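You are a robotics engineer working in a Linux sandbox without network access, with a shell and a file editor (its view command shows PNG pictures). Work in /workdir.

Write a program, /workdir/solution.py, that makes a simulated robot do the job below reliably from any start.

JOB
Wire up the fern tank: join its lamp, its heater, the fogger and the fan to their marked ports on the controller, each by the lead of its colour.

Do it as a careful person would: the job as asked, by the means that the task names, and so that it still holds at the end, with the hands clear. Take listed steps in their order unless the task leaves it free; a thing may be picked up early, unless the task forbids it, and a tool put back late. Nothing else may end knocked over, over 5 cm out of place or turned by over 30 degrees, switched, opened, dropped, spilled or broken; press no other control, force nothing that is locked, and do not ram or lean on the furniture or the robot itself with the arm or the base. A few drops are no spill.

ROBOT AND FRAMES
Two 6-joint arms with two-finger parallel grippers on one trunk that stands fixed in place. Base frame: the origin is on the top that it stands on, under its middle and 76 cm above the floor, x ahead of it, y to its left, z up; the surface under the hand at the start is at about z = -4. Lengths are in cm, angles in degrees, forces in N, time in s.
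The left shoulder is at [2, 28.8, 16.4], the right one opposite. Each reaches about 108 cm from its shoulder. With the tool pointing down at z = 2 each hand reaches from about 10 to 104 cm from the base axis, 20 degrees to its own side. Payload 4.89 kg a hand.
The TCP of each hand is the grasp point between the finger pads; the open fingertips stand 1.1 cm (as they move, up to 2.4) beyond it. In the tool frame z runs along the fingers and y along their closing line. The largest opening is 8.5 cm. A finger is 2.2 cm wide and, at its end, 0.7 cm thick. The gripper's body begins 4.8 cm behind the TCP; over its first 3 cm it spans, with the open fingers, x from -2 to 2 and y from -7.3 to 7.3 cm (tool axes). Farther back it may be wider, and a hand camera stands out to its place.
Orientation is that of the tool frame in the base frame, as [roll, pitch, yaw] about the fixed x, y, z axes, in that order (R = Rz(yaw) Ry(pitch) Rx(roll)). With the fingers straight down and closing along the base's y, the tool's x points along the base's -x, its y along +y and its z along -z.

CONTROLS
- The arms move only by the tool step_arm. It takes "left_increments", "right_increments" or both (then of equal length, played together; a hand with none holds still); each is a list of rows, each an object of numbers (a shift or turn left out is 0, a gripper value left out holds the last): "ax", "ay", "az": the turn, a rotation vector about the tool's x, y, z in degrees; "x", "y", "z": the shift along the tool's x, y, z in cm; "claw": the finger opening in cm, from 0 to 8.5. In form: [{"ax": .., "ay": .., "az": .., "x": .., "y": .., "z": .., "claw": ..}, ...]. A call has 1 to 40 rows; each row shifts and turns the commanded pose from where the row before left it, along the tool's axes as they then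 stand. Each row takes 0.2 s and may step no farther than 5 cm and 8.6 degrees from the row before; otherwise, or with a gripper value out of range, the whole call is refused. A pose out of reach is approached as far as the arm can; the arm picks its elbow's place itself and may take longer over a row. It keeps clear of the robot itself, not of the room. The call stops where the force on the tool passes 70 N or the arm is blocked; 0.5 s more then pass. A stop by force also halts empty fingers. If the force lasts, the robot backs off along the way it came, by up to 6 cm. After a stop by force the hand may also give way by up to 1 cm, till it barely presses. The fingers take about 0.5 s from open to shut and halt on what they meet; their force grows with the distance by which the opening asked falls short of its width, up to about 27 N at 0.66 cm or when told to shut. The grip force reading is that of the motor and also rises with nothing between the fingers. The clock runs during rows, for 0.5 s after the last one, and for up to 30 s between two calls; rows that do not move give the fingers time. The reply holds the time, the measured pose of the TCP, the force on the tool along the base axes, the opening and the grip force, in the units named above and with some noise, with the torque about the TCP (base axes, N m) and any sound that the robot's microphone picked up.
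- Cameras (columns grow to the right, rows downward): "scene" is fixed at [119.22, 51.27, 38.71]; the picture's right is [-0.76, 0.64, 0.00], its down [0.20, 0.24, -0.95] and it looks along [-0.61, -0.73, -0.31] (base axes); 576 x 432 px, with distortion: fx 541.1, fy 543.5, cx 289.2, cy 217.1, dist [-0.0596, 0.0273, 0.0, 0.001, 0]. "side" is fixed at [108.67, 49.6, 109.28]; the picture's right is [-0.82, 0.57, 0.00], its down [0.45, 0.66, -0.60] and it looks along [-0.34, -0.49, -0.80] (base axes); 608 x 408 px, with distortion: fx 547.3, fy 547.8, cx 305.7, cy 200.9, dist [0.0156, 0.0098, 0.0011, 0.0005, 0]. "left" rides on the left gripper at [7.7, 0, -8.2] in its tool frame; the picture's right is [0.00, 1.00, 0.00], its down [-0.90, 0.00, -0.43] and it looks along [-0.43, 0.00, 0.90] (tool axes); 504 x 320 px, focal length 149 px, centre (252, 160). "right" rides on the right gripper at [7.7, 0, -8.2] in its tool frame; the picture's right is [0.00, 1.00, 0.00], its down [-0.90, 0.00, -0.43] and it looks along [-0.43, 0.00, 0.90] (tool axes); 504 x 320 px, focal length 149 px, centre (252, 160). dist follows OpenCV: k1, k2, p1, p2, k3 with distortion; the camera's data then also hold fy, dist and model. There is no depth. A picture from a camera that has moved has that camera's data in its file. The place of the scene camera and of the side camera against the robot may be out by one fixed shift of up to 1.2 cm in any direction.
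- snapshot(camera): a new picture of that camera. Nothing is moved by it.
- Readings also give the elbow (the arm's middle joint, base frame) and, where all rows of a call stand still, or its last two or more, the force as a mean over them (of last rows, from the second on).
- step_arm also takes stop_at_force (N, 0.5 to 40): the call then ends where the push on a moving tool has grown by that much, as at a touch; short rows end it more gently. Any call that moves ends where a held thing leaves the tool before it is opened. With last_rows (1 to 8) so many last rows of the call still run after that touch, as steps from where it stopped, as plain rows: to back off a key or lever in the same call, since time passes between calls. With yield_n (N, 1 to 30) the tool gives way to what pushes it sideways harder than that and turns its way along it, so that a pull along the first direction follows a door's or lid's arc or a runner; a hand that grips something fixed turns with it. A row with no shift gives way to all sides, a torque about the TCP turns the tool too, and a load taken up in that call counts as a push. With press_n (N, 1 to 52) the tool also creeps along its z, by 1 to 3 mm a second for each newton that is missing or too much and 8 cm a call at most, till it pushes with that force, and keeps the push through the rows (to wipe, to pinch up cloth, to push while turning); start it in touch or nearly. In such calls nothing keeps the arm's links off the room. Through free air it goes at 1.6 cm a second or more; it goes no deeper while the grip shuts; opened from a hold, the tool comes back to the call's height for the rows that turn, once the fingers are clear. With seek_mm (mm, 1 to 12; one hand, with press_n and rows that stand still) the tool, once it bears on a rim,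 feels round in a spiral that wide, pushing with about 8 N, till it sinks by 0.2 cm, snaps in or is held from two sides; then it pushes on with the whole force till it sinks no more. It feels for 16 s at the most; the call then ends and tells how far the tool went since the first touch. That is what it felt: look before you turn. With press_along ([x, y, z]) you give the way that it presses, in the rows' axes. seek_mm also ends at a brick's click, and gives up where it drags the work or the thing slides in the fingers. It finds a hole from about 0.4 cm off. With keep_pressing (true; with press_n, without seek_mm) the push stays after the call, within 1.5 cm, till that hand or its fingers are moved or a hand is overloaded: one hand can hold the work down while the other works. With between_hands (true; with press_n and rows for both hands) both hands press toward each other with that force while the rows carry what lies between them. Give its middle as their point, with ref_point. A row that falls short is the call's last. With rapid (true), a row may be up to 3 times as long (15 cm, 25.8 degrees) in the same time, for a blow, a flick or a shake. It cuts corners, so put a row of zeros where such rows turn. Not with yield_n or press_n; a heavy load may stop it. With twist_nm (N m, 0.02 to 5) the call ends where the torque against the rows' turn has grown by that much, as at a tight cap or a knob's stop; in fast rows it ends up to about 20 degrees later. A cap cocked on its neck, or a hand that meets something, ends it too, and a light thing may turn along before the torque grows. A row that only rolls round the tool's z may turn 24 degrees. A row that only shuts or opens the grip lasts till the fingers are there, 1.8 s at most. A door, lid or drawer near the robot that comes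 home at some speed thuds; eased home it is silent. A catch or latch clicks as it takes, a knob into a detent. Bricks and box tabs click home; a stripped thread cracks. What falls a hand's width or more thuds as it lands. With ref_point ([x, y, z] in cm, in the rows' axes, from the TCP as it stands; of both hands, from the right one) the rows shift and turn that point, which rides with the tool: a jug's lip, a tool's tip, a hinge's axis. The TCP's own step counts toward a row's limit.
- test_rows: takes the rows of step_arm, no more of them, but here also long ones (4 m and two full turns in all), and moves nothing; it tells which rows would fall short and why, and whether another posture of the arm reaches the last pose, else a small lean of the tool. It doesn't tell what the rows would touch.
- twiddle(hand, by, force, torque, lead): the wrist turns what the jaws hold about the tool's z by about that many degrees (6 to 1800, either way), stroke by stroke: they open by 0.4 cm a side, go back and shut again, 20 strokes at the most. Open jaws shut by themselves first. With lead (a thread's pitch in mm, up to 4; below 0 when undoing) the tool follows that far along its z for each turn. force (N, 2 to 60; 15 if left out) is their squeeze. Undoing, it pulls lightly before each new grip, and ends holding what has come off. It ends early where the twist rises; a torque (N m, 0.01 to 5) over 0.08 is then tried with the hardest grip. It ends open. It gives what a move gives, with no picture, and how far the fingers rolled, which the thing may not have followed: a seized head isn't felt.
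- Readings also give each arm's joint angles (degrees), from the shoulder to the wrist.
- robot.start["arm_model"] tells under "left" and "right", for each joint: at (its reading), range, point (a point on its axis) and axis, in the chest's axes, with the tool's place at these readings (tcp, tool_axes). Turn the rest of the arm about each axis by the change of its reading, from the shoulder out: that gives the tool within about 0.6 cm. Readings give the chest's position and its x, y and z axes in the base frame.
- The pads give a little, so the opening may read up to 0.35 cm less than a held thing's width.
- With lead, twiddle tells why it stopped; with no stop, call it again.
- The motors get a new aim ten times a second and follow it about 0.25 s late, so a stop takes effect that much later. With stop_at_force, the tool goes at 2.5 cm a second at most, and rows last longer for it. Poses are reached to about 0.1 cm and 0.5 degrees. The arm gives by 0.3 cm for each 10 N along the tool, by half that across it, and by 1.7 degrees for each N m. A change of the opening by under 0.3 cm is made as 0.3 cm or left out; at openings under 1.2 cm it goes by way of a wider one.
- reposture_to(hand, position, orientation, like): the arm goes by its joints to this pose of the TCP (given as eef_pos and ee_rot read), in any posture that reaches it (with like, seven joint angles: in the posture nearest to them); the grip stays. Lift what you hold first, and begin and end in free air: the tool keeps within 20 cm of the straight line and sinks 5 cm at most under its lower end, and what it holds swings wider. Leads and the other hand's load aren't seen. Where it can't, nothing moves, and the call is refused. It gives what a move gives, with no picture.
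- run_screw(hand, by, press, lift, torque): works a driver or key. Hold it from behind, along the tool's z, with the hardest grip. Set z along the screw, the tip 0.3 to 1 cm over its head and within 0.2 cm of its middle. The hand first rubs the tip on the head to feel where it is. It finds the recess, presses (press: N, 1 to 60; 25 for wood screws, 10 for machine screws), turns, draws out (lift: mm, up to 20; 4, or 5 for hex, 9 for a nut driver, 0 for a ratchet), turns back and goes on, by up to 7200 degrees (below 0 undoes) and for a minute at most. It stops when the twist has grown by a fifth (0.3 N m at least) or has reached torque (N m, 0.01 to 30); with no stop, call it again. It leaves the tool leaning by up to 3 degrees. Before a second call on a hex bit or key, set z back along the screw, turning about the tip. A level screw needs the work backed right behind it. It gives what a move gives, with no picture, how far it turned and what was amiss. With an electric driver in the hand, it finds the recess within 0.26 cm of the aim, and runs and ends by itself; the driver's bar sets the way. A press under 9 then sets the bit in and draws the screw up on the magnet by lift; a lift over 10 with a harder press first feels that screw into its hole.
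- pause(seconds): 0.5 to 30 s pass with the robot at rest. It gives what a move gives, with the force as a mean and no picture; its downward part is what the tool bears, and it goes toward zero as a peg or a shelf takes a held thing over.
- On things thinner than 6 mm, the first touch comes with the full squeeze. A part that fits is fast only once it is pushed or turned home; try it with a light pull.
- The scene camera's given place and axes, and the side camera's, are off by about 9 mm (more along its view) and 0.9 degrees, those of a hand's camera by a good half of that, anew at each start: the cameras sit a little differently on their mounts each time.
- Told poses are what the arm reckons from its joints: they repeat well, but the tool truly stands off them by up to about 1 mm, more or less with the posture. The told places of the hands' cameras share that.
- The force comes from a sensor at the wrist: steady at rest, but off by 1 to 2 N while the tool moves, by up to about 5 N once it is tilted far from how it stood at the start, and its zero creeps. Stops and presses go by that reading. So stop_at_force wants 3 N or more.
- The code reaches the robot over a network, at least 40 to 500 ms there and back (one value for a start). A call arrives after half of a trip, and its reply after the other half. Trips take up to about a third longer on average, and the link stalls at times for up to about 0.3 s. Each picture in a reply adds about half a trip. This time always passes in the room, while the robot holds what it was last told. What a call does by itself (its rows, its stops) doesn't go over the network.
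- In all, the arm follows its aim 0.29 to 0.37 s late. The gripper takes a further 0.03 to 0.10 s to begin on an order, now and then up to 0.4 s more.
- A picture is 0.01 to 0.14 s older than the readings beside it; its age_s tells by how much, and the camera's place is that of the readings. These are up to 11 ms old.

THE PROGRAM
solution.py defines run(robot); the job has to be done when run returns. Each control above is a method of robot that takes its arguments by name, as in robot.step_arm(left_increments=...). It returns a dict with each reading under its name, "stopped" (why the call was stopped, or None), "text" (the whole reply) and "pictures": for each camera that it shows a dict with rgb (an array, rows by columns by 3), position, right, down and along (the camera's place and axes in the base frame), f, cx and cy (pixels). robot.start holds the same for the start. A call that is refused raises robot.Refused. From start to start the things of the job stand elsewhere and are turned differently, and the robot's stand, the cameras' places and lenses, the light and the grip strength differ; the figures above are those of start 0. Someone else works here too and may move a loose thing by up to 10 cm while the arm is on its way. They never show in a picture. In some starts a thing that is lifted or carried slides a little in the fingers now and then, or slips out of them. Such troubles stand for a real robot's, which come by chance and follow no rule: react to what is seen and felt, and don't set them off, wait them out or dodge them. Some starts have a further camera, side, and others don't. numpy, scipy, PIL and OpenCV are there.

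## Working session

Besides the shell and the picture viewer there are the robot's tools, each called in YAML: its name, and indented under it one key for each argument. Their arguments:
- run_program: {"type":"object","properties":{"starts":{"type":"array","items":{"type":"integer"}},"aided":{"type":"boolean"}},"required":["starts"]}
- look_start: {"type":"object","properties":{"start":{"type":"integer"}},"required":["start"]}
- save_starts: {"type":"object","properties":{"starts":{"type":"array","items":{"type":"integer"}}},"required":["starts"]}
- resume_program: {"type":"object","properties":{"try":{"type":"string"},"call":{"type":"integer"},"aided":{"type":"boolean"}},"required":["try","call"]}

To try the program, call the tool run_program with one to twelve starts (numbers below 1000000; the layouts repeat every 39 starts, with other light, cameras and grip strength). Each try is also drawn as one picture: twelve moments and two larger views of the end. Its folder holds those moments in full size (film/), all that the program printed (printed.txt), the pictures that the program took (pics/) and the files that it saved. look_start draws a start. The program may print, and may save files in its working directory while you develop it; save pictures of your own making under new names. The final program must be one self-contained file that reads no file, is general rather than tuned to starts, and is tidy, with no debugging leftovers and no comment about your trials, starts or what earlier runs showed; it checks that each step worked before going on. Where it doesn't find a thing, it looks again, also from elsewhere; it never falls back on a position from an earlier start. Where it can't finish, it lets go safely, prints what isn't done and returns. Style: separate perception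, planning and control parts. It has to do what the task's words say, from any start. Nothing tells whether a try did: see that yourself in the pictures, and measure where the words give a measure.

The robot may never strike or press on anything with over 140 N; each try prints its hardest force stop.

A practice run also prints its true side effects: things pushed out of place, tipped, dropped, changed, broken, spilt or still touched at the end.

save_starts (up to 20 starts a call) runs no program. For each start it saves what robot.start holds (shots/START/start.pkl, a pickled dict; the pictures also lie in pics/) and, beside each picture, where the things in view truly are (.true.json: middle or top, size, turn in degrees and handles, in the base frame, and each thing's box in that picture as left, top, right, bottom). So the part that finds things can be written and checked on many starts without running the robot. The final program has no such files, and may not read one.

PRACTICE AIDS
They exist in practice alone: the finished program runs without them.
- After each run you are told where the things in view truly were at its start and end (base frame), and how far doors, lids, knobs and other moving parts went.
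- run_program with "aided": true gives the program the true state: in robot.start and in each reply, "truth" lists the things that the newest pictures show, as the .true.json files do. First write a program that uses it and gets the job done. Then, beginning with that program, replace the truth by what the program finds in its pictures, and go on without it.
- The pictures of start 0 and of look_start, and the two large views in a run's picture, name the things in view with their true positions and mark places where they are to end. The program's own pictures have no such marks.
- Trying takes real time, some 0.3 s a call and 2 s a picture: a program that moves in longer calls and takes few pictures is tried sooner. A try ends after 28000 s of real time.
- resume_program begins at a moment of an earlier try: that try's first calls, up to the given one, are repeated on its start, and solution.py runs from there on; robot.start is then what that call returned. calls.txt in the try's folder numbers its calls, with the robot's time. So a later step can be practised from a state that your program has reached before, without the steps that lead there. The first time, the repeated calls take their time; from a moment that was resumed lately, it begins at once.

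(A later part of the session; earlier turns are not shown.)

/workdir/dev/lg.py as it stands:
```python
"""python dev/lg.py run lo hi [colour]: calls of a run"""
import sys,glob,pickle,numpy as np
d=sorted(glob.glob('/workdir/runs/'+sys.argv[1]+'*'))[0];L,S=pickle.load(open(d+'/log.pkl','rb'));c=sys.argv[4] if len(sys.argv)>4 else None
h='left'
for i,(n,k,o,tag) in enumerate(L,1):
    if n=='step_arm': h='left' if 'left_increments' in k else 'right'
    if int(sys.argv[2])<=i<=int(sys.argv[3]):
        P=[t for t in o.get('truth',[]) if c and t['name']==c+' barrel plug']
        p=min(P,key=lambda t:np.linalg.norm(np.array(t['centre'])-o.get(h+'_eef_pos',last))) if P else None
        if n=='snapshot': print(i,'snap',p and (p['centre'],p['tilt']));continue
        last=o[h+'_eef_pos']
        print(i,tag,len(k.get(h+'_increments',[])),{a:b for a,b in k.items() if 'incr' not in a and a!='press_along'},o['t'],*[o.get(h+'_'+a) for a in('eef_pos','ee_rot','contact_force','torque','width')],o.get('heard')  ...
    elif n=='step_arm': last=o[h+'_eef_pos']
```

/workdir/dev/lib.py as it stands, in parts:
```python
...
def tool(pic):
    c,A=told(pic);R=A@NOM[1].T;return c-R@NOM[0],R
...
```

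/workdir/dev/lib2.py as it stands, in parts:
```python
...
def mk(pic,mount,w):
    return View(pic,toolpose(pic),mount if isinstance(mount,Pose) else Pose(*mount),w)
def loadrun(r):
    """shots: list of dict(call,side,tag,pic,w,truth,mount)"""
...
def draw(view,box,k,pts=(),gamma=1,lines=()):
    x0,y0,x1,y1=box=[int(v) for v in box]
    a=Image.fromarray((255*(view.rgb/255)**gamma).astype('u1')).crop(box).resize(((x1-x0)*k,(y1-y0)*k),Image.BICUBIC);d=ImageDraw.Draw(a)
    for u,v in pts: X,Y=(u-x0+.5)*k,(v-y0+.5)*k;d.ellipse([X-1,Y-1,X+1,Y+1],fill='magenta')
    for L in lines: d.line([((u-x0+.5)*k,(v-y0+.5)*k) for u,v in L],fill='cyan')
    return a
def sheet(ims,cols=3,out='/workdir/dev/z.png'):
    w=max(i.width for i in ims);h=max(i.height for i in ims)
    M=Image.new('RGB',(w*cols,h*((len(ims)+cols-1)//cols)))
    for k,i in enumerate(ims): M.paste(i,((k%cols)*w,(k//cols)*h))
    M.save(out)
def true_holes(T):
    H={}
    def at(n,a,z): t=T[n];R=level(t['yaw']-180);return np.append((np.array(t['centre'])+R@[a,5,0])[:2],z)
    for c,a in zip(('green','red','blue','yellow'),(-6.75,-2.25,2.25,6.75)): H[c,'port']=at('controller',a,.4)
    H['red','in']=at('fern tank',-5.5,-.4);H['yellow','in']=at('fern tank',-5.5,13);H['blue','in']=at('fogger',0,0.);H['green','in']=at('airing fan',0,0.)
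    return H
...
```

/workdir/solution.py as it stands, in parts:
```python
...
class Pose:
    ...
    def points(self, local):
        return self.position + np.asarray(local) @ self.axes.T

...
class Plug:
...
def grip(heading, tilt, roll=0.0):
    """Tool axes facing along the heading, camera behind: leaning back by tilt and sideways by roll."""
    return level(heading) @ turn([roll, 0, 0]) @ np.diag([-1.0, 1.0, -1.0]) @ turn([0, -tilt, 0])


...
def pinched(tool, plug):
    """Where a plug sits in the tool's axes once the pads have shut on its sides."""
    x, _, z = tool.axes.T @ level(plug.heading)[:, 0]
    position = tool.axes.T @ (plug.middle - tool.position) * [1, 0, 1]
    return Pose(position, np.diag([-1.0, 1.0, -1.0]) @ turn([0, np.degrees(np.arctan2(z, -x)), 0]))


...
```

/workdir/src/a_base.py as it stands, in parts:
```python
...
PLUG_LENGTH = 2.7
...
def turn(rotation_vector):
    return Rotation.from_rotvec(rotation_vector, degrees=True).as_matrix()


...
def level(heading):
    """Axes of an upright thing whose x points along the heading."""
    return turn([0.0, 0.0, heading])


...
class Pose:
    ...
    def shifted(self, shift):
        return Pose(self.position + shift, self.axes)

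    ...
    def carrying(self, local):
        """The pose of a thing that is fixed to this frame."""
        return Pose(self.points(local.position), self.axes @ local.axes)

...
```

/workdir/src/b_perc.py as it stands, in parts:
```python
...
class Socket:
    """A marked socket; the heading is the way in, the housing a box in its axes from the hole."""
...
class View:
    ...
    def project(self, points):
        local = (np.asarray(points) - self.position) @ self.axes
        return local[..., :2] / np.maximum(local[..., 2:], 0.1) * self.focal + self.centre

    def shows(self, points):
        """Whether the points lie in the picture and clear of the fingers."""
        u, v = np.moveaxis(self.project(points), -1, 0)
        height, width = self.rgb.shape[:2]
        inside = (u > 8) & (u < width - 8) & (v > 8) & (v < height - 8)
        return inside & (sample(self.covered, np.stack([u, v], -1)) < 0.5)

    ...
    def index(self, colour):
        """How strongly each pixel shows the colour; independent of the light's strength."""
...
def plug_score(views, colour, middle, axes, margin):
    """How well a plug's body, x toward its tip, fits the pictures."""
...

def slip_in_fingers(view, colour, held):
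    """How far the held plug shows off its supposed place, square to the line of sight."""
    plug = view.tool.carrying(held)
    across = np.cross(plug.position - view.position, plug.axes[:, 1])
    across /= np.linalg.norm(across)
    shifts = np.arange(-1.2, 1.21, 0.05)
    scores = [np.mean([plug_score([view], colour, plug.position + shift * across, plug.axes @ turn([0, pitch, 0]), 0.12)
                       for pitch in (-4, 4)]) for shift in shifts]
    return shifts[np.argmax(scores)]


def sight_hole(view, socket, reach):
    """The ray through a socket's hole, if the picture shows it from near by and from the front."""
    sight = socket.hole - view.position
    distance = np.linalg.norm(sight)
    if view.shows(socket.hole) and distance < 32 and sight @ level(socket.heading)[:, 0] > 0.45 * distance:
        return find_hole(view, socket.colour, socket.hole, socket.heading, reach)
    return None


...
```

```bash
cd /workdir; grep -n "blue\|fogger\|held" runs/024_start3/notes.txt | tail -12 | head -8; python dev/lg.py 024_start3 207 225 blue | cut -c1-135,215-300; echo; python dev/lg.py 024_start6 74 84 yellow | cut -c1-150; sed -n 6,14p runs/024_start12/notes.txt
```

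```text
22:#171 295s held True 0.2,-0.0,2.4 1.33 0.1,-0.0,0.0,1.0
24:#183 314s found blue -36.1,4.5 -180 sc 0.87 ('0.1,0.1,0.1', 90)
25:#190 326s held False 0.4,-0.0,2.8 1.37 0.3,-0.1,-0.0,-1.7
27:#203 350s found blue -33.2,7.8 -37 sc 0.87 ('0.0,-0.1,0.1', 84)
28:#209 360s held True 0.2,0.0,2.4 1.33 -0.0,0.1,0.2,6.0
30:#234 406s found blue -28.0,7.4 -77 sc 0.89 ('0.1,-0.1,0.1', 90)
31:#240 415s held True 0.2,-0.0,2.3 1.33 0.2,0.0,0.1,-0.2
32:#248 428s in fogger ('-1.3,-0.1,0.2', 91)
207 pick 5 {'stop_at_force': 5} 357.1 [36.9, -14.03, -0.2] [-180.0, 30.1, 140.8] [-1.4, 1.4, 0.7] [-0.15, -0.13, 0.02] 2.81    ([37.6, 
208 pick 1 {} 358.2 [36.82, -14.02, -0.2] [-180.0, 30.1, 140.8] [-1.1, 1.0, 0.4] [-0.12, -0.14, 0.03] 1.33    ([37.6, -14.6, -2.2], 84)
209 pick 5 {} 359.9 [36.92, -13.93, 4.18] [-180.0, 30.1, 140.8] [-0.6, 1.6, 0.2] [-0.18, -0.06, -0.06] 1.33    ([37.7, -14.5, 2.2], 84)
210 insert 10 {} 362.7 [38.44, -16.24, 5.58] [-179.6, 30.1, 91.4] [-0.4, 0.9, 1.3] [0.0, -0.04, 0.04] 1.33    ([38.5, -17.2, 3.6], 84)
211 snap ([38.5, -17.2, 3.6], 84)
212 insert 7 {} 365.1 [46.82, -15.99, 5.6] [179.9, 30.2, 91.1] [-1.5, 0.8, 1.7] [0.03, -0.17, 0.12] 1.33    ([46.9, -17.0, 3.6], 84)
213 snap ([46.9, -17.0, 3.6], 84)
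214 insert 8 {} 367.6 [42.92, -17.8, 1.94] [179.9, 30.1, 91.7] [-0.5, 0.3, 1.9] [0.13, -0.03, 0.07] 1.33    ([43.0, -18.7, 0.0], 84)
215 insert 22 {'stop_at_force': 28.0} 370.7 [42.99, -19.02, 1.96] [-179.7, 29.2, 92.0] [-1.0, -0.5, 0.7] [0.13, -0.11, 0.09] 1.29   stoed; the  ([43.0, -19.8, 0.0], 82)
216 insert 4 {} 372.2 [42.96, -17.82, 1.7] [-180.0, 30.8, 91.0] [-0.4, -0.1, 1.7] [0.15, -0.04, 0.04] 1.29    ([43.0, -18.6, -0.2], 84)
217 insert 22 {'stop_at_force': 28.0} 375.4 [42.95, -19.14, 1.68] [-180.0, 30.4, 91.1] [-0.7, 0.2, 0.8] [0.06, -0.07, 0.05] 1.29   stopd; the  ([43.0, -19.9, -0.3], 83)
218 insert 4 {} 376.9 [42.96, -17.77, 2.38] [179.9, 30.4, 91.2] [-0.6, 0.3, 0.8] [0.03, -0.07, 0.04] 1.29    ([43.0, -18.5, 0.4], 83)
219 insert 22 {'stop_at_force': 28.0} 380.6 [42.91, -19.7, 2.25] [-179.8, 30.0, 91.1] [-1.6, -0.8, -1.3] [0.14, 0.02, -0.02] 1.29   stoed; the  ([43.0, -20.3, 0.3], 82)
220 insert 5 {} 382.3 [43.28, -17.68, 2.22] [179.9, 30.6, 91.2] [-5.2, 1.5, 3.2] [0.23, 0.04, -0.07] 1.29    ([43.3, -18.3, 0.3], 83)
221 insert 22 {'stop_at_force': 28.0} 385.9 [43.37, -19.5, 2.24] [179.7, 30.0, 91.2] [-3.6, -0.4, 0.0] [0.16, 0.02, -0.02] 1.29   stopp; the  ([43.4, -20.1, 0.3], 82)
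222 insert 5 {} 387.6 [42.65, -17.78, 1.96] [179.7, 30.7, 91.5] [-0.8, -0.2, 1.7] [0.16, -0.08, 0.08] 1.29    ([42.7, -18.4, 0.0], 83)
223 insert 22 {'stop_at_force': 28.0} 390.8 [42.6, -19.18, 1.96] [179.9, 30.5, 91.5] [-0.8, 0.9, 1.5] [0.09, -0.04, 0.04] 1.29   stoppe the  ([42.7, -19.8, 0.0], 83)
224 insert 7 {} 392.9 [42.92, -15.85, 4.99] [179.8, 30.5, 91.6] [-0.4, 0.6, 1.1] [0.01, -0.04, 0.03] 1.29    ([43.0, -16.5, 3.1], 83)
225 lay_down 5 {} 394.6 [42.91, -11.28, 7.02] [-179.9, 14.8, 91.3] [0.0, -1.4, 0.1] [0.23, -0.01, 0.02] 1.29    ([42.9, -11.4, 5.0], 67

74 pick 5 {} 130.1 [96.35, -14.74, 4.21] [179.9, 30.4, 173.6] [1.6, 1.7, 1.4] [-0.16, 0.35, -0.14] 1.31    ([97.2, -14.8, 2.1], 91)
75 insert 8 {} 132.5 [98.4, -14.23, 19.23] [-179.7, 30.0, 173.7] [1.7, 1.9, 1.3] [-0.19, 0.33, -0.14] 1.31    ([99.2, -14.3, 17.1], 92)
76 insert 15 {} 136.6 [94.8, -16.02, 20.35] [146.6, 25.3, 73.7] [1.9, 1.4, 1.6] [0.01, 0.33, -0.21] 1.31    ([95.9, -16.8, 18.5], 91)
77 snap ([95.9, -16.8, 18.5], 91)
78 insert 6 {} 138.7 [88.42, -15.99, 17.82] [163.0, 28.3, 81.5] [1.9, 0.2, 1.6] [0.15, 0.27, -0.11] 1.31    ([89.0, -16.8, 15.8], 91)
79 snap ([89.0, -16.8, 15.8], 91)
80 insert 9 {} 141.5 [93.18, -18.15, 15.47] [151.7, 26.8, 76.0] [2.1, 1.8, 2.4] [0.02, 0.39, -0.22] 1.31    ([94.1, -19.0, 13.6], 92)
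81 insert 22 {'stop_at_force': 28.0} 146.7 [93.04, -21.32, 16.06] [151.5, 25.2, 76.8] [4.8, 25.6, 8.3] [0.54, 0.35, -0.02] 1.31 snap   ([94.0, -22.1, 
82 insert 1 {} 149.2 [93.07, -20.98, 16.01] [151.3, 24.6, 77.0] [4.0, 7.1, 2.0] [0.2, 0.29, -0.15] 2.37    ([93.9, -21.6, 13.9], 89)
83 insert 5 {} 151.0 [93.28, -19.14, 18.35] [151.8, 29.0, 74.8] [2.3, 1.0, 2.1] [0.1, 0.35, -0.22] 2.4    ([94.0, -20.7, 13.4], 90)
84 find 7 {} 153.3 [96.04, -13.28, 7.99] [159.8, 11.3, 85.7] [1.3, 0.4, 2.2] [0.0, 0.3, -0.05] 2.4    ([94.0, -20.6, 13.2], 94)
#67 114s found yellow 20.0,7.7 2 sc 0.65 ('0.2,0.1,0.1', 90)
#74 125s held True 0.2,-0.0,2.3 1.32 -0.3,-0.1,0.0,-0.4
#83 144s in lamp ('-1.7,0.1,-0.1', 93)
#91 162s found yellow -17.0,9.9 -153 sc 0.62 ('0.1,0.0,0.1', 90)
#98 173s held False 0.4,0.0,2.6 1.32 0.2,-0.1,0.0,-0.0
#104 182s laid -16.9,7.0,-2.2
#108 187s found yellow -17.1,6.8 -153 sc 0.63 ('-0.1,0.0,0.1', 89)
#114 197s held True 0.2,-0.0,2.3 1.32 0.1,-0.0,0.0,1.0
#124 211s laid 10.7,7.0,-2.2
```

```bash
cd /workdir; sed -n '212,222p' runs/024_start3/calls.txt | cut -c1-100; cat src/[a-d]_*.py > solution.py; cat >> solution.py <<'E'

def run(robot):
    nom=pinched(Pose(np.zeros(3),grip(0,30)),Plug('',grip(0,30)@[.25,0,2.35],0,0));ax=nom.axes[:,0];tip=nom.points([2.25,0,0])
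    def st(tag,rows,**k):
        o=robot.step_arm(left_increments=rows,**k)
        P=[t for t in o.get('truth',[]) if t['name']=='blue barrel plug'];p=min(P,key=lambda t:np.linalg.norm(np.array(t['centre'])-o['left_eef_pos']))
        print(tag,o['t'],o['left_eef_pos'],o['left_ee_rot'],o['left_contact_force'],o['left_torque'],o.get('heard'),str(o['stopped'])[:30],p['centre'],p['tilt']);return o
    row=dict(zip('xyz',map(float,.2*ax)))
    o=st('push',[row]*16,stop_at_force=18)
    if o.get('heard')!='snap':
        o=st('rock',[{}]*3+[{'ay':1.5}]*4+[{'ay':-1.5}]*8+[{'ay':1.5}]*4+[{}]*2,press_n=18,press_along=[float(v) for v in ax],ref_point=[float(v) for v in tip])
    st('rest',[{}])
E
```

```text
212 365.1 s step_arm
213 365.2 s snapshot
214 367.6 s step_arm
215 370.7 s step_arm
216 372.2 s step_arm
217 375.4 s step_arm
218 376.9 s step_arm
219 380.6 s step_arm
220 382.3 s step_arm
221 385.9 s step_arm
222 387.6 s step_arm
```

resume_program:
  try: "024_start3"
  call: 218
  aided: true

```text
start 3: the program ran to its end; ended at 386 s after 3 calls; force stops 0; side effects: cl fog lead b is still touched; picture: runs/025_start3/film.png
truly, at the start (base frame, cm): blue lead middle [60.9, -17.7, -2.7]; blue barrel plug middle [87.0, -17.3, -2.3], turned 81.0 degrees; blue barrel plug middle [34.8, -18.1, -2.3], turned -78.0 degrees; yellow lead middle [64.9, -14.2, -2.7]; yellow barrel plug middle [90.9, -13.8, -2.3], turned 85.0 degrees; yellow barrel plug middle [38.8, -14.6, -2.3], turned -78.0 degrees; green lead middle [60.8, -10.9, -2.7]; green barrel plug middle [86.9, -10.5, -2.3], turned 89.0 degrees; green barrel plug middle [34.7, -11.3, -2.3], turned -80.0 degrees; red lead middle [64.7, -7.4, -2.7]; red barrel plug middle [90.8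, -7.0, -2.3], turned 87.0 degrees; red barrel plug middle [38.7, -7.8, -2.3], turned -75.0 degrees; fogger middle [43.0, -27.2, 6.0], turned -179.0 degrees; airing fan middle [30.5, -27.4, 3.9], turned -179.0 degrees; climate set board middle [62.9, -18.9, -1.2], turned -179.0 degrees; controller middle [71.0, -26.7, 0.5], turned -179.0 degrees
truly, at the end (base frame, cm): blue lead middle [43.7, -4.4, -2.2]; blue barrel plug middle [56.4, -11.2, -2.3], turned -155.0 degrees; blue barrel plug middle [43.0, -20.8, 0.3], turned -179.0 degrees; yellow lead middle [84.4, -8.0, 2.9]; yellow barrel plug middle [88.0, -20.0, 13.4], turned -4.0 degrees; yellow barrel plug middle [77.7, -20.3, 0.4], turned 25.0 degrees; green lead middle [50.4, -4.9, -2.6]; green barrel plug middle [64.2, -20.5, 0.4], turned -167.0 degrees; green barrel plug middle [30.0, -9.9, -2.3], turned 153.0 degrees; red lead middle [76.8, -7.4, -1.8]; red barrel plug middle [87.9, -20.0, -0.4], turned -5.0 degrees; red barrel plug middle [68.7, -20.5, 0.4], turned 22.0 degrees; fogger middle [43.1, -27.3, 6.0], turned -179.0 degrees; airing fan middle [30.5, -27.4, 3.9], turned -179.0 degrees; dial middle [120.0, -41.0, 16.8], turned to 0.0 degrees (shut 0.0, open 355.0); climate set board middle [62.9, -18.9, -1.2], turned -179.0 degrees
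truly, parts that move: dial turns from 0 (shut) to 355 (open) degrees: 0 at the start, 0 to 0 on the way, 0 at the end
push 380.2 [42.9, -19.57, 2.27] [179.9, 29.9, 91.0] [-1.0, 1.0, -1.9] [0.12, 0.02, 0.01] None stopped in row 13 (left hand): [42.9, -20.3, 0.3] 82
rock 385.2 [42.92, -20.09, 2.2] [180.0, 29.9, 91.3] [-4.6, 18.1, -0.3] [0.29, 0.1, -0.15] snap None [43.0, -20.8, 0.3] 82
rest 386.1 [42.92, -20.09, 2.2] [180.0, 29.9, 91.3] [-4.5, 18.0, -0.3] [0.29, 0.11, -0.15] None None [43.0, -20.8, 0.3] 82
```

resume_program:
  try: "024_start3"
  call: 214
  aided: true

```text
start 3: the program ran to its end; ended at 376 s after 3 calls; force stops 0; side effects: cl fog lead b is still touched; picture: runs/026_start3/film.png
truly, at the start (base frame, cm): blue lead middle [60.9, -17.7, -2.7]; blue barrel plug middle [87.0, -17.3, -2.3], turned 81.0 degrees; blue barrel plug middle [34.8, -18.1, -2.3], turned -78.0 degrees; yellow lead middle [64.9, -14.2, -2.7]; yellow barrel plug middle [90.9, -13.8, -2.3], turned 85.0 degrees; yellow barrel plug middle [38.8, -14.6, -2.3], turned -78.0 degrees; green lead middle [60.8, -10.9, -2.7]; green barrel plug middle [86.9, -10.5, -2.3], turned 89.0 degrees; green barrel plug middle [34.7, -11.3, -2.3], turned -80.0 degrees; red lead middle [64.7, -7.4, -2.7]; red barrel plug middle [90.8, -7.0, -2.3], turned 87.0 degrees; red barrel plug middle [38.7, -7.8, -2.3], turned -75.0 degrees; fogger middle [43.0, -27.2, 6.0], turned -179.0 degrees; airing fan middle [30.5, -27.4, 3.9], turned -179.0 degrees; climate set board middle [62.9, -18.9, -1.2], turned -179.0 degrees; controller middle [71.0, -26.7, 0.5], turned -179.0 degrees
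truly, at the end (base frame, cm): blue lead middle [43.7, -4.4, -2.3]; blue barrel plug middle [56.4, -11.2, -2.3], turned -153.0 degrees; blue barrel plug middle [43.0, -20.8, 0.2], turned -179.0 degrees; yellow lead middle [84.4, -8.0, 2.9]; yellow barrel plug middle [88.0, -20.0, 13.4], turned -3.0 degrees; yellow barrel plug middle [77.7, -20.3, 0.4], turned 21.0 degrees; green lead middle [50.4, -4.9, -2.6]; green barrel plug middle [64.2, -20.5, 0.4], turned -169.0 degrees; green barrel plug middle [30.0, -9.9, -2.3], turned 154.0 degrees; red lead middle [76.8, -7.3, -1.8]; red barrel plug middle [87.9, -20.0, -0.4], turned -5.0 degrees; red barrel plug middle [68.7, -20.5, 0.4], turned 21.0 degrees; fogger middle [43.1, -27.3, 6.0], turned -179.0 degrees; airing fan middle [30.5, -27.4, 3.9], turned -179.0 degrees; dial middle [120.0, -41.0, 16.8], turned to 0.0 degrees (shut 0.0, open 355.0); climate set board middle [62.9, -18.9, -1.2], turned -179.0 degrees
truly, parts that move: dial turns from 0 (shut) to 355 (open) degrees: 0 at the start, 0 to 0 on the way, 0 at the end
push 370.3 [42.96, -18.96, 1.99] [-179.7, 29.7, 91.9] [-1.5, 1.3, 1.6] [0.07, -0.06, 0.04] None stopped in row 10 (left hand): [43.0, -19.9, 0.0] 83
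rock 375.3 [42.94, -19.91, 2.12] [-179.5, 29.8, 91.5] [-7.5, 15.3, 5.8] [0.12, 0.07, -0.14] snap None [43.0, -20.8, 0.2] 85
rest 376.2 [42.94, -19.91, 2.12] [-179.5, 29.8, 91.5] [-7.3, 15.5, 5.7] [0.07, 0.11, -0.16] None None [43.0, -20.8, 0.2] 85
```

```bash
cd /workdir; cat > dev/inh.py <<'E'
exec(open('/workdir/dev/lib2.py').read())
nom=pinched(Pose(np.zeros(3),grip(0,30)),Plug('',grip(0,30)@[.25,0,2.3],0,0));E=[];bad=[]
for r in [d.split('/')[-1] for a in sys.argv[1:] for d in sorted(glob.glob('/workdir/runs/'+a+'*'))]:
    S,T=loadrun(r)
    for e in S:
        if not(1.1<e['w']<1.5) or e['mount'] is None or e['tag']!='insert': continue
        v=mk(e['pic'],e['mount'],e['w']);c=v.tool.points(nom.position)
        P=[t for t in e['truth'] if 'barrel' in t['name']]
        t=min(P,key=lambda t:np.linalg.norm(t['centre']-c));col=t['name'].split()[0]
        A=v.tool.axes@nom.axes;across=np.cross(c-v.position,A[:,1]);across/=np.linalg.norm(across)
        d=(t['centre']+.15*A[:,0]-c)@across;b=slip_in_fingers(v,col,nom);E.append((b-d,b,d))
        if abs(b-d)>.25 or abs(b)>.3:
            print(r,e['call'],col,f'true {d:.2f} est {b:.2f}');u,w=v.project(c);bad.append(draw(v,(u-50,w-40,u+50,w+40),4))
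E=np.array(E);print(len(E),E.mean(0),E.std(0))
if bad: sheet(bad[:8],4)
E
python dev/inh.py 023 024
```

```text
024_start12 118 yellow true 0.19 est 0.30
024_start12 136 yellow true 0.13 est -1.15
152 [-0.07  0.02  0.09] [0.12 0.13 0.09]
```

View /workdir/dev/z.png

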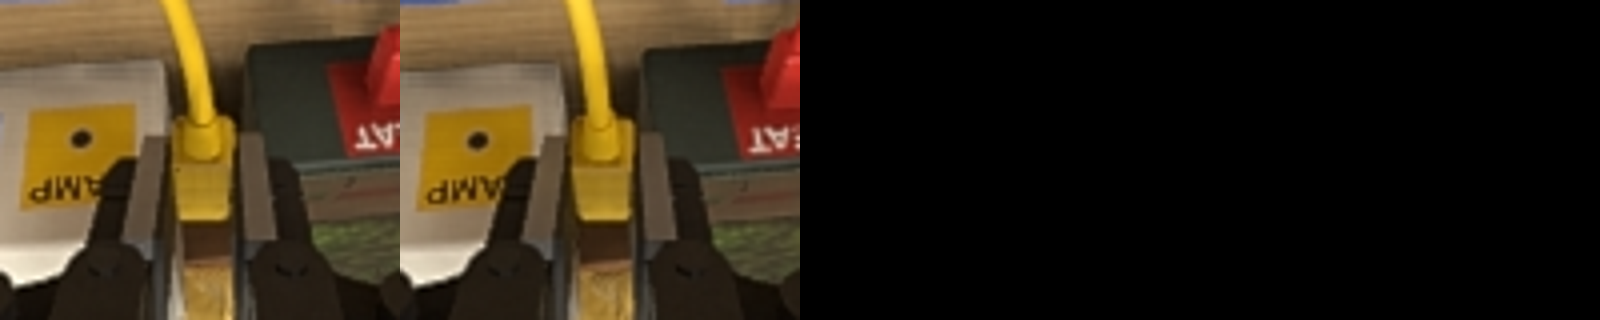

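```bash
cd /workdir; python - <<'E'
p='src/b_perc.py';s=open(p).read()
a=s.index("def slip_in_fingers");b=s.index("def sight_hole")
s=s[:a]+'''def sign_of_slide(views, colour, held):
    """How much better the held plug fits the pictures well off its supposed place in the fingers than near it."""
    def score(view, shift, pitch):
        plug = view.tool.carrying(held)
        across = np.cross(plug.position - view.position, plug.axes[:, 1])
        middle = plug.position + shift * across / np.linalg.norm(across)
        return plug_score([view], colour, middle, plug.axes @ turn([0, pitch, 0]), 0.12)

    shifts = np.arange(-1.4, 1.41, 0.07)
    scores = np.array([np.mean([score(view, shift, pitch) for view in views for pitch in (-4, 4)]) for shift in shifts])
    return scores.max() - scores[np.abs(shifts) < 0.33].max()


'''+s[b:]
open(p,'w').write(s)
E
cat > dev/inh.py <<'E'
exec(open('/workdir/dev/lib2.py').read())
nom=pinched(Pose(np.zeros(3),grip(0,30)),Plug('',grip(0,30)@[.25,0,2.3],0,0));E=[]
for r in [d.split('/')[-1] for a in sys.argv[1:] for d in sorted(glob.glob('/workdir/runs/'+a+'*'))]:
    S,T=loadrun(r);V=[]
    for e in S:
        if not(1.1<e['w']<1.5) or e['mount'] is None or e['tag']!='insert': V=[];continue
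        v=mk(e['pic'],e['mount'],e['w']);c=v.tool.points(nom.position);V.append(v)
        if len(V)!=2: continue
        P=[t for t in e['truth'] if 'barrel' in t['name']]
        t=min(P,key=lambda t:np.linalg.norm(t['centre']-c));col=t['name'].split()[0]
        A=v.tool.axes@nom.axes;across=np.cross(c-v.position,A[:,1]);across/=np.linalg.norm(across)
        d=(t['centre']+.15*A[:,0]-c)@across;b=sign_of_slide(V,col,nom)
        E.append([b]+[sign_of_slide(V,col,nom.shifted(k*nom.axes[:,2])) for k in(-.7,-.5,.5,.7)])
        if b>0: print(r,e['call'],col,f'true {d:.2f} sign {b:.3f}')
E=np.array(E);print(len(E),np.percentile(E,[5,50,95],axis=0))
E
python dev/inh.py 022 023 024
```

```text
022_start1 211 blue true -0.38 sign 0.081
022_start15 112 yellow true 0.84 sign 0.081
87 [[0.   0.05 0.   0.   0.07]
 [0.   0.17 0.09 0.06 0.17]
 [0.   0.31 0.21 0.16 0.25]]
```

```bash
cd /workdir; cat >> src/b_perc.py <<'E'


def plug_gap(views, socket):
    """How far a plug stands out of a socket, or None if the pictures show none in it."""
    axes, gaps = level(socket.heading), np.arange(-0.4, 1.21, 0.1)
    scores = [plug_score(views, socket.colour, socket.hole - (PLUG_LENGTH / 2 + gap) * axes[:, 0], axes, 0.2)
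              for gap in gaps]
    return gaps[np.argmax(scores)], max(scores)
E
cat > dev/gap.py <<'E'
exec(open('/workdir/dev/lib2.py').read())
R={}
for r in [d.split('/')[-1] for a in sys.argv[1:] for d in sorted(glob.glob('/workdir/runs/'+a+'*'))]:
    S,T=loadrun(r);V=[]
    for i,e in enumerate(S):
        if e['tag'] not in('find','inspect') or e['mount'] is None: continue
        v=mk(e['pic'],e['mount'],e['w']);TT={**T,**{t['name']:t for t in e['truth']}}
        if 'fern tank' not in TT: continue
        H=true_holes(TT);hd=TT['controller']['yaw']-270
        for (c,k),h in H.items():
            if (c,k)==('yellow','in'): h=h+[0,0,.4]
            if not v.shows(h) or np.linalg.norm(h-v.position)>27: continue
            there=any(t['name']==c+' barrel plug' and np.linalg.norm(t['centre']-h)<2.2 for t in e['truth'])
            R.setdefault((c,k,there),[]).append(plug_gap([v],Socket(c,h,hd)))
for k in sorted(R): a=np.array(R[k]);print(k,len(a),'gap',np.percentile(a[:,0],[0,50,100]),'score',np.percentile(a[:,1],[0,50,100]))
E
python dev/gap.py 023 024
```

```text
('blue', 'in', False) 82 gap [-0.4 -0.4  1.2] score [0.03 0.11 0.28]
('blue', 'in', True) 6 gap [0.2 0.4 0.9] score [0.27 0.32 0.38]
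('blue', 'port', False) 42 gap [-0.4 -0.4  1.1] score [0.03 0.08 0.16]
('green', 'in', False) 30 gap [-0.4 -0.4 -0.4] score [0.11 0.16 0.19]
('green', 'port', False) 34 gap [-0.4 -0.4 -0.4] score [0.05 0.12 0.18]
('green', 'port', True) 6 gap [-0.1   0.05  0.2 ] score [0.31 0.38 0.43]
('red', 'in', False) 10 gap [-0.4 -0.4  1. ] score [0.03 0.07 0.13]
('red', 'in', True) 16 gap [-0.   0.3  1.2] score [0.25 0.3  0.36]
('red', 'port', False) 33 gap [-0.4 -0.4  1.2] score [0.01 0.07 0.14]
('red', 'port', True) 6 gap [0.3 0.4 0.5] score [0.3  0.32 0.34]
('yellow', 'port', False) 34 gap [-0.4 -0.4  1.2] score [0.01 0.04 0.09]
```

```bash
cd /workdir; python - <<'E'
p='src/b_perc.py';s=open(p).read()
s=s[:s.index("\n\ndef plug_gap")]
open(p,'w').write(s)
p='dev/gap.py';s=open(p).read()
s=s.replace("plug_gap([v],Socket(c,h,hd))","(np.linalg.norm(h-v.position),sight_hole(v,Socket(c,h,hd),.7) is not None)")
s=s[:s.index("for k in sorted(R)")]+"for k in sorted(R): a=np.array(R[k]);print(k,len(a),'seen',a[:,1].mean().round(2),'missed at',a[a[:,1]==0,0].round(0)[:9] if not k[2] else '')\n"
open(p,'w').write(s)
E
python dev/gap.py 023 024
```

```text
('blue', 'in', False) 82 seen 0.99 missed at [24.]
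('blue', 'in', True) 6 seen 0.0 missed at 
('blue', 'port', False) 42 seen 1.0 missed at []
('green', 'in', False) 30 seen 1.0 missed at []
('green', 'port', False) 34 seen 1.0 missed at []
('green', 'port', True) 6 seen 0.0 missed at 
('red', 'in', False) 10 seen 1.0 missed at []
('red', 'in', True) 16 seen 0.0 missed at 
('red', 'port', False) 33 seen 1.0 missed at []
('red', 'port', True) 6 seen 0.0 missed at 
('yellow', 'port', False) 34 seen 1.0 missed at []
```

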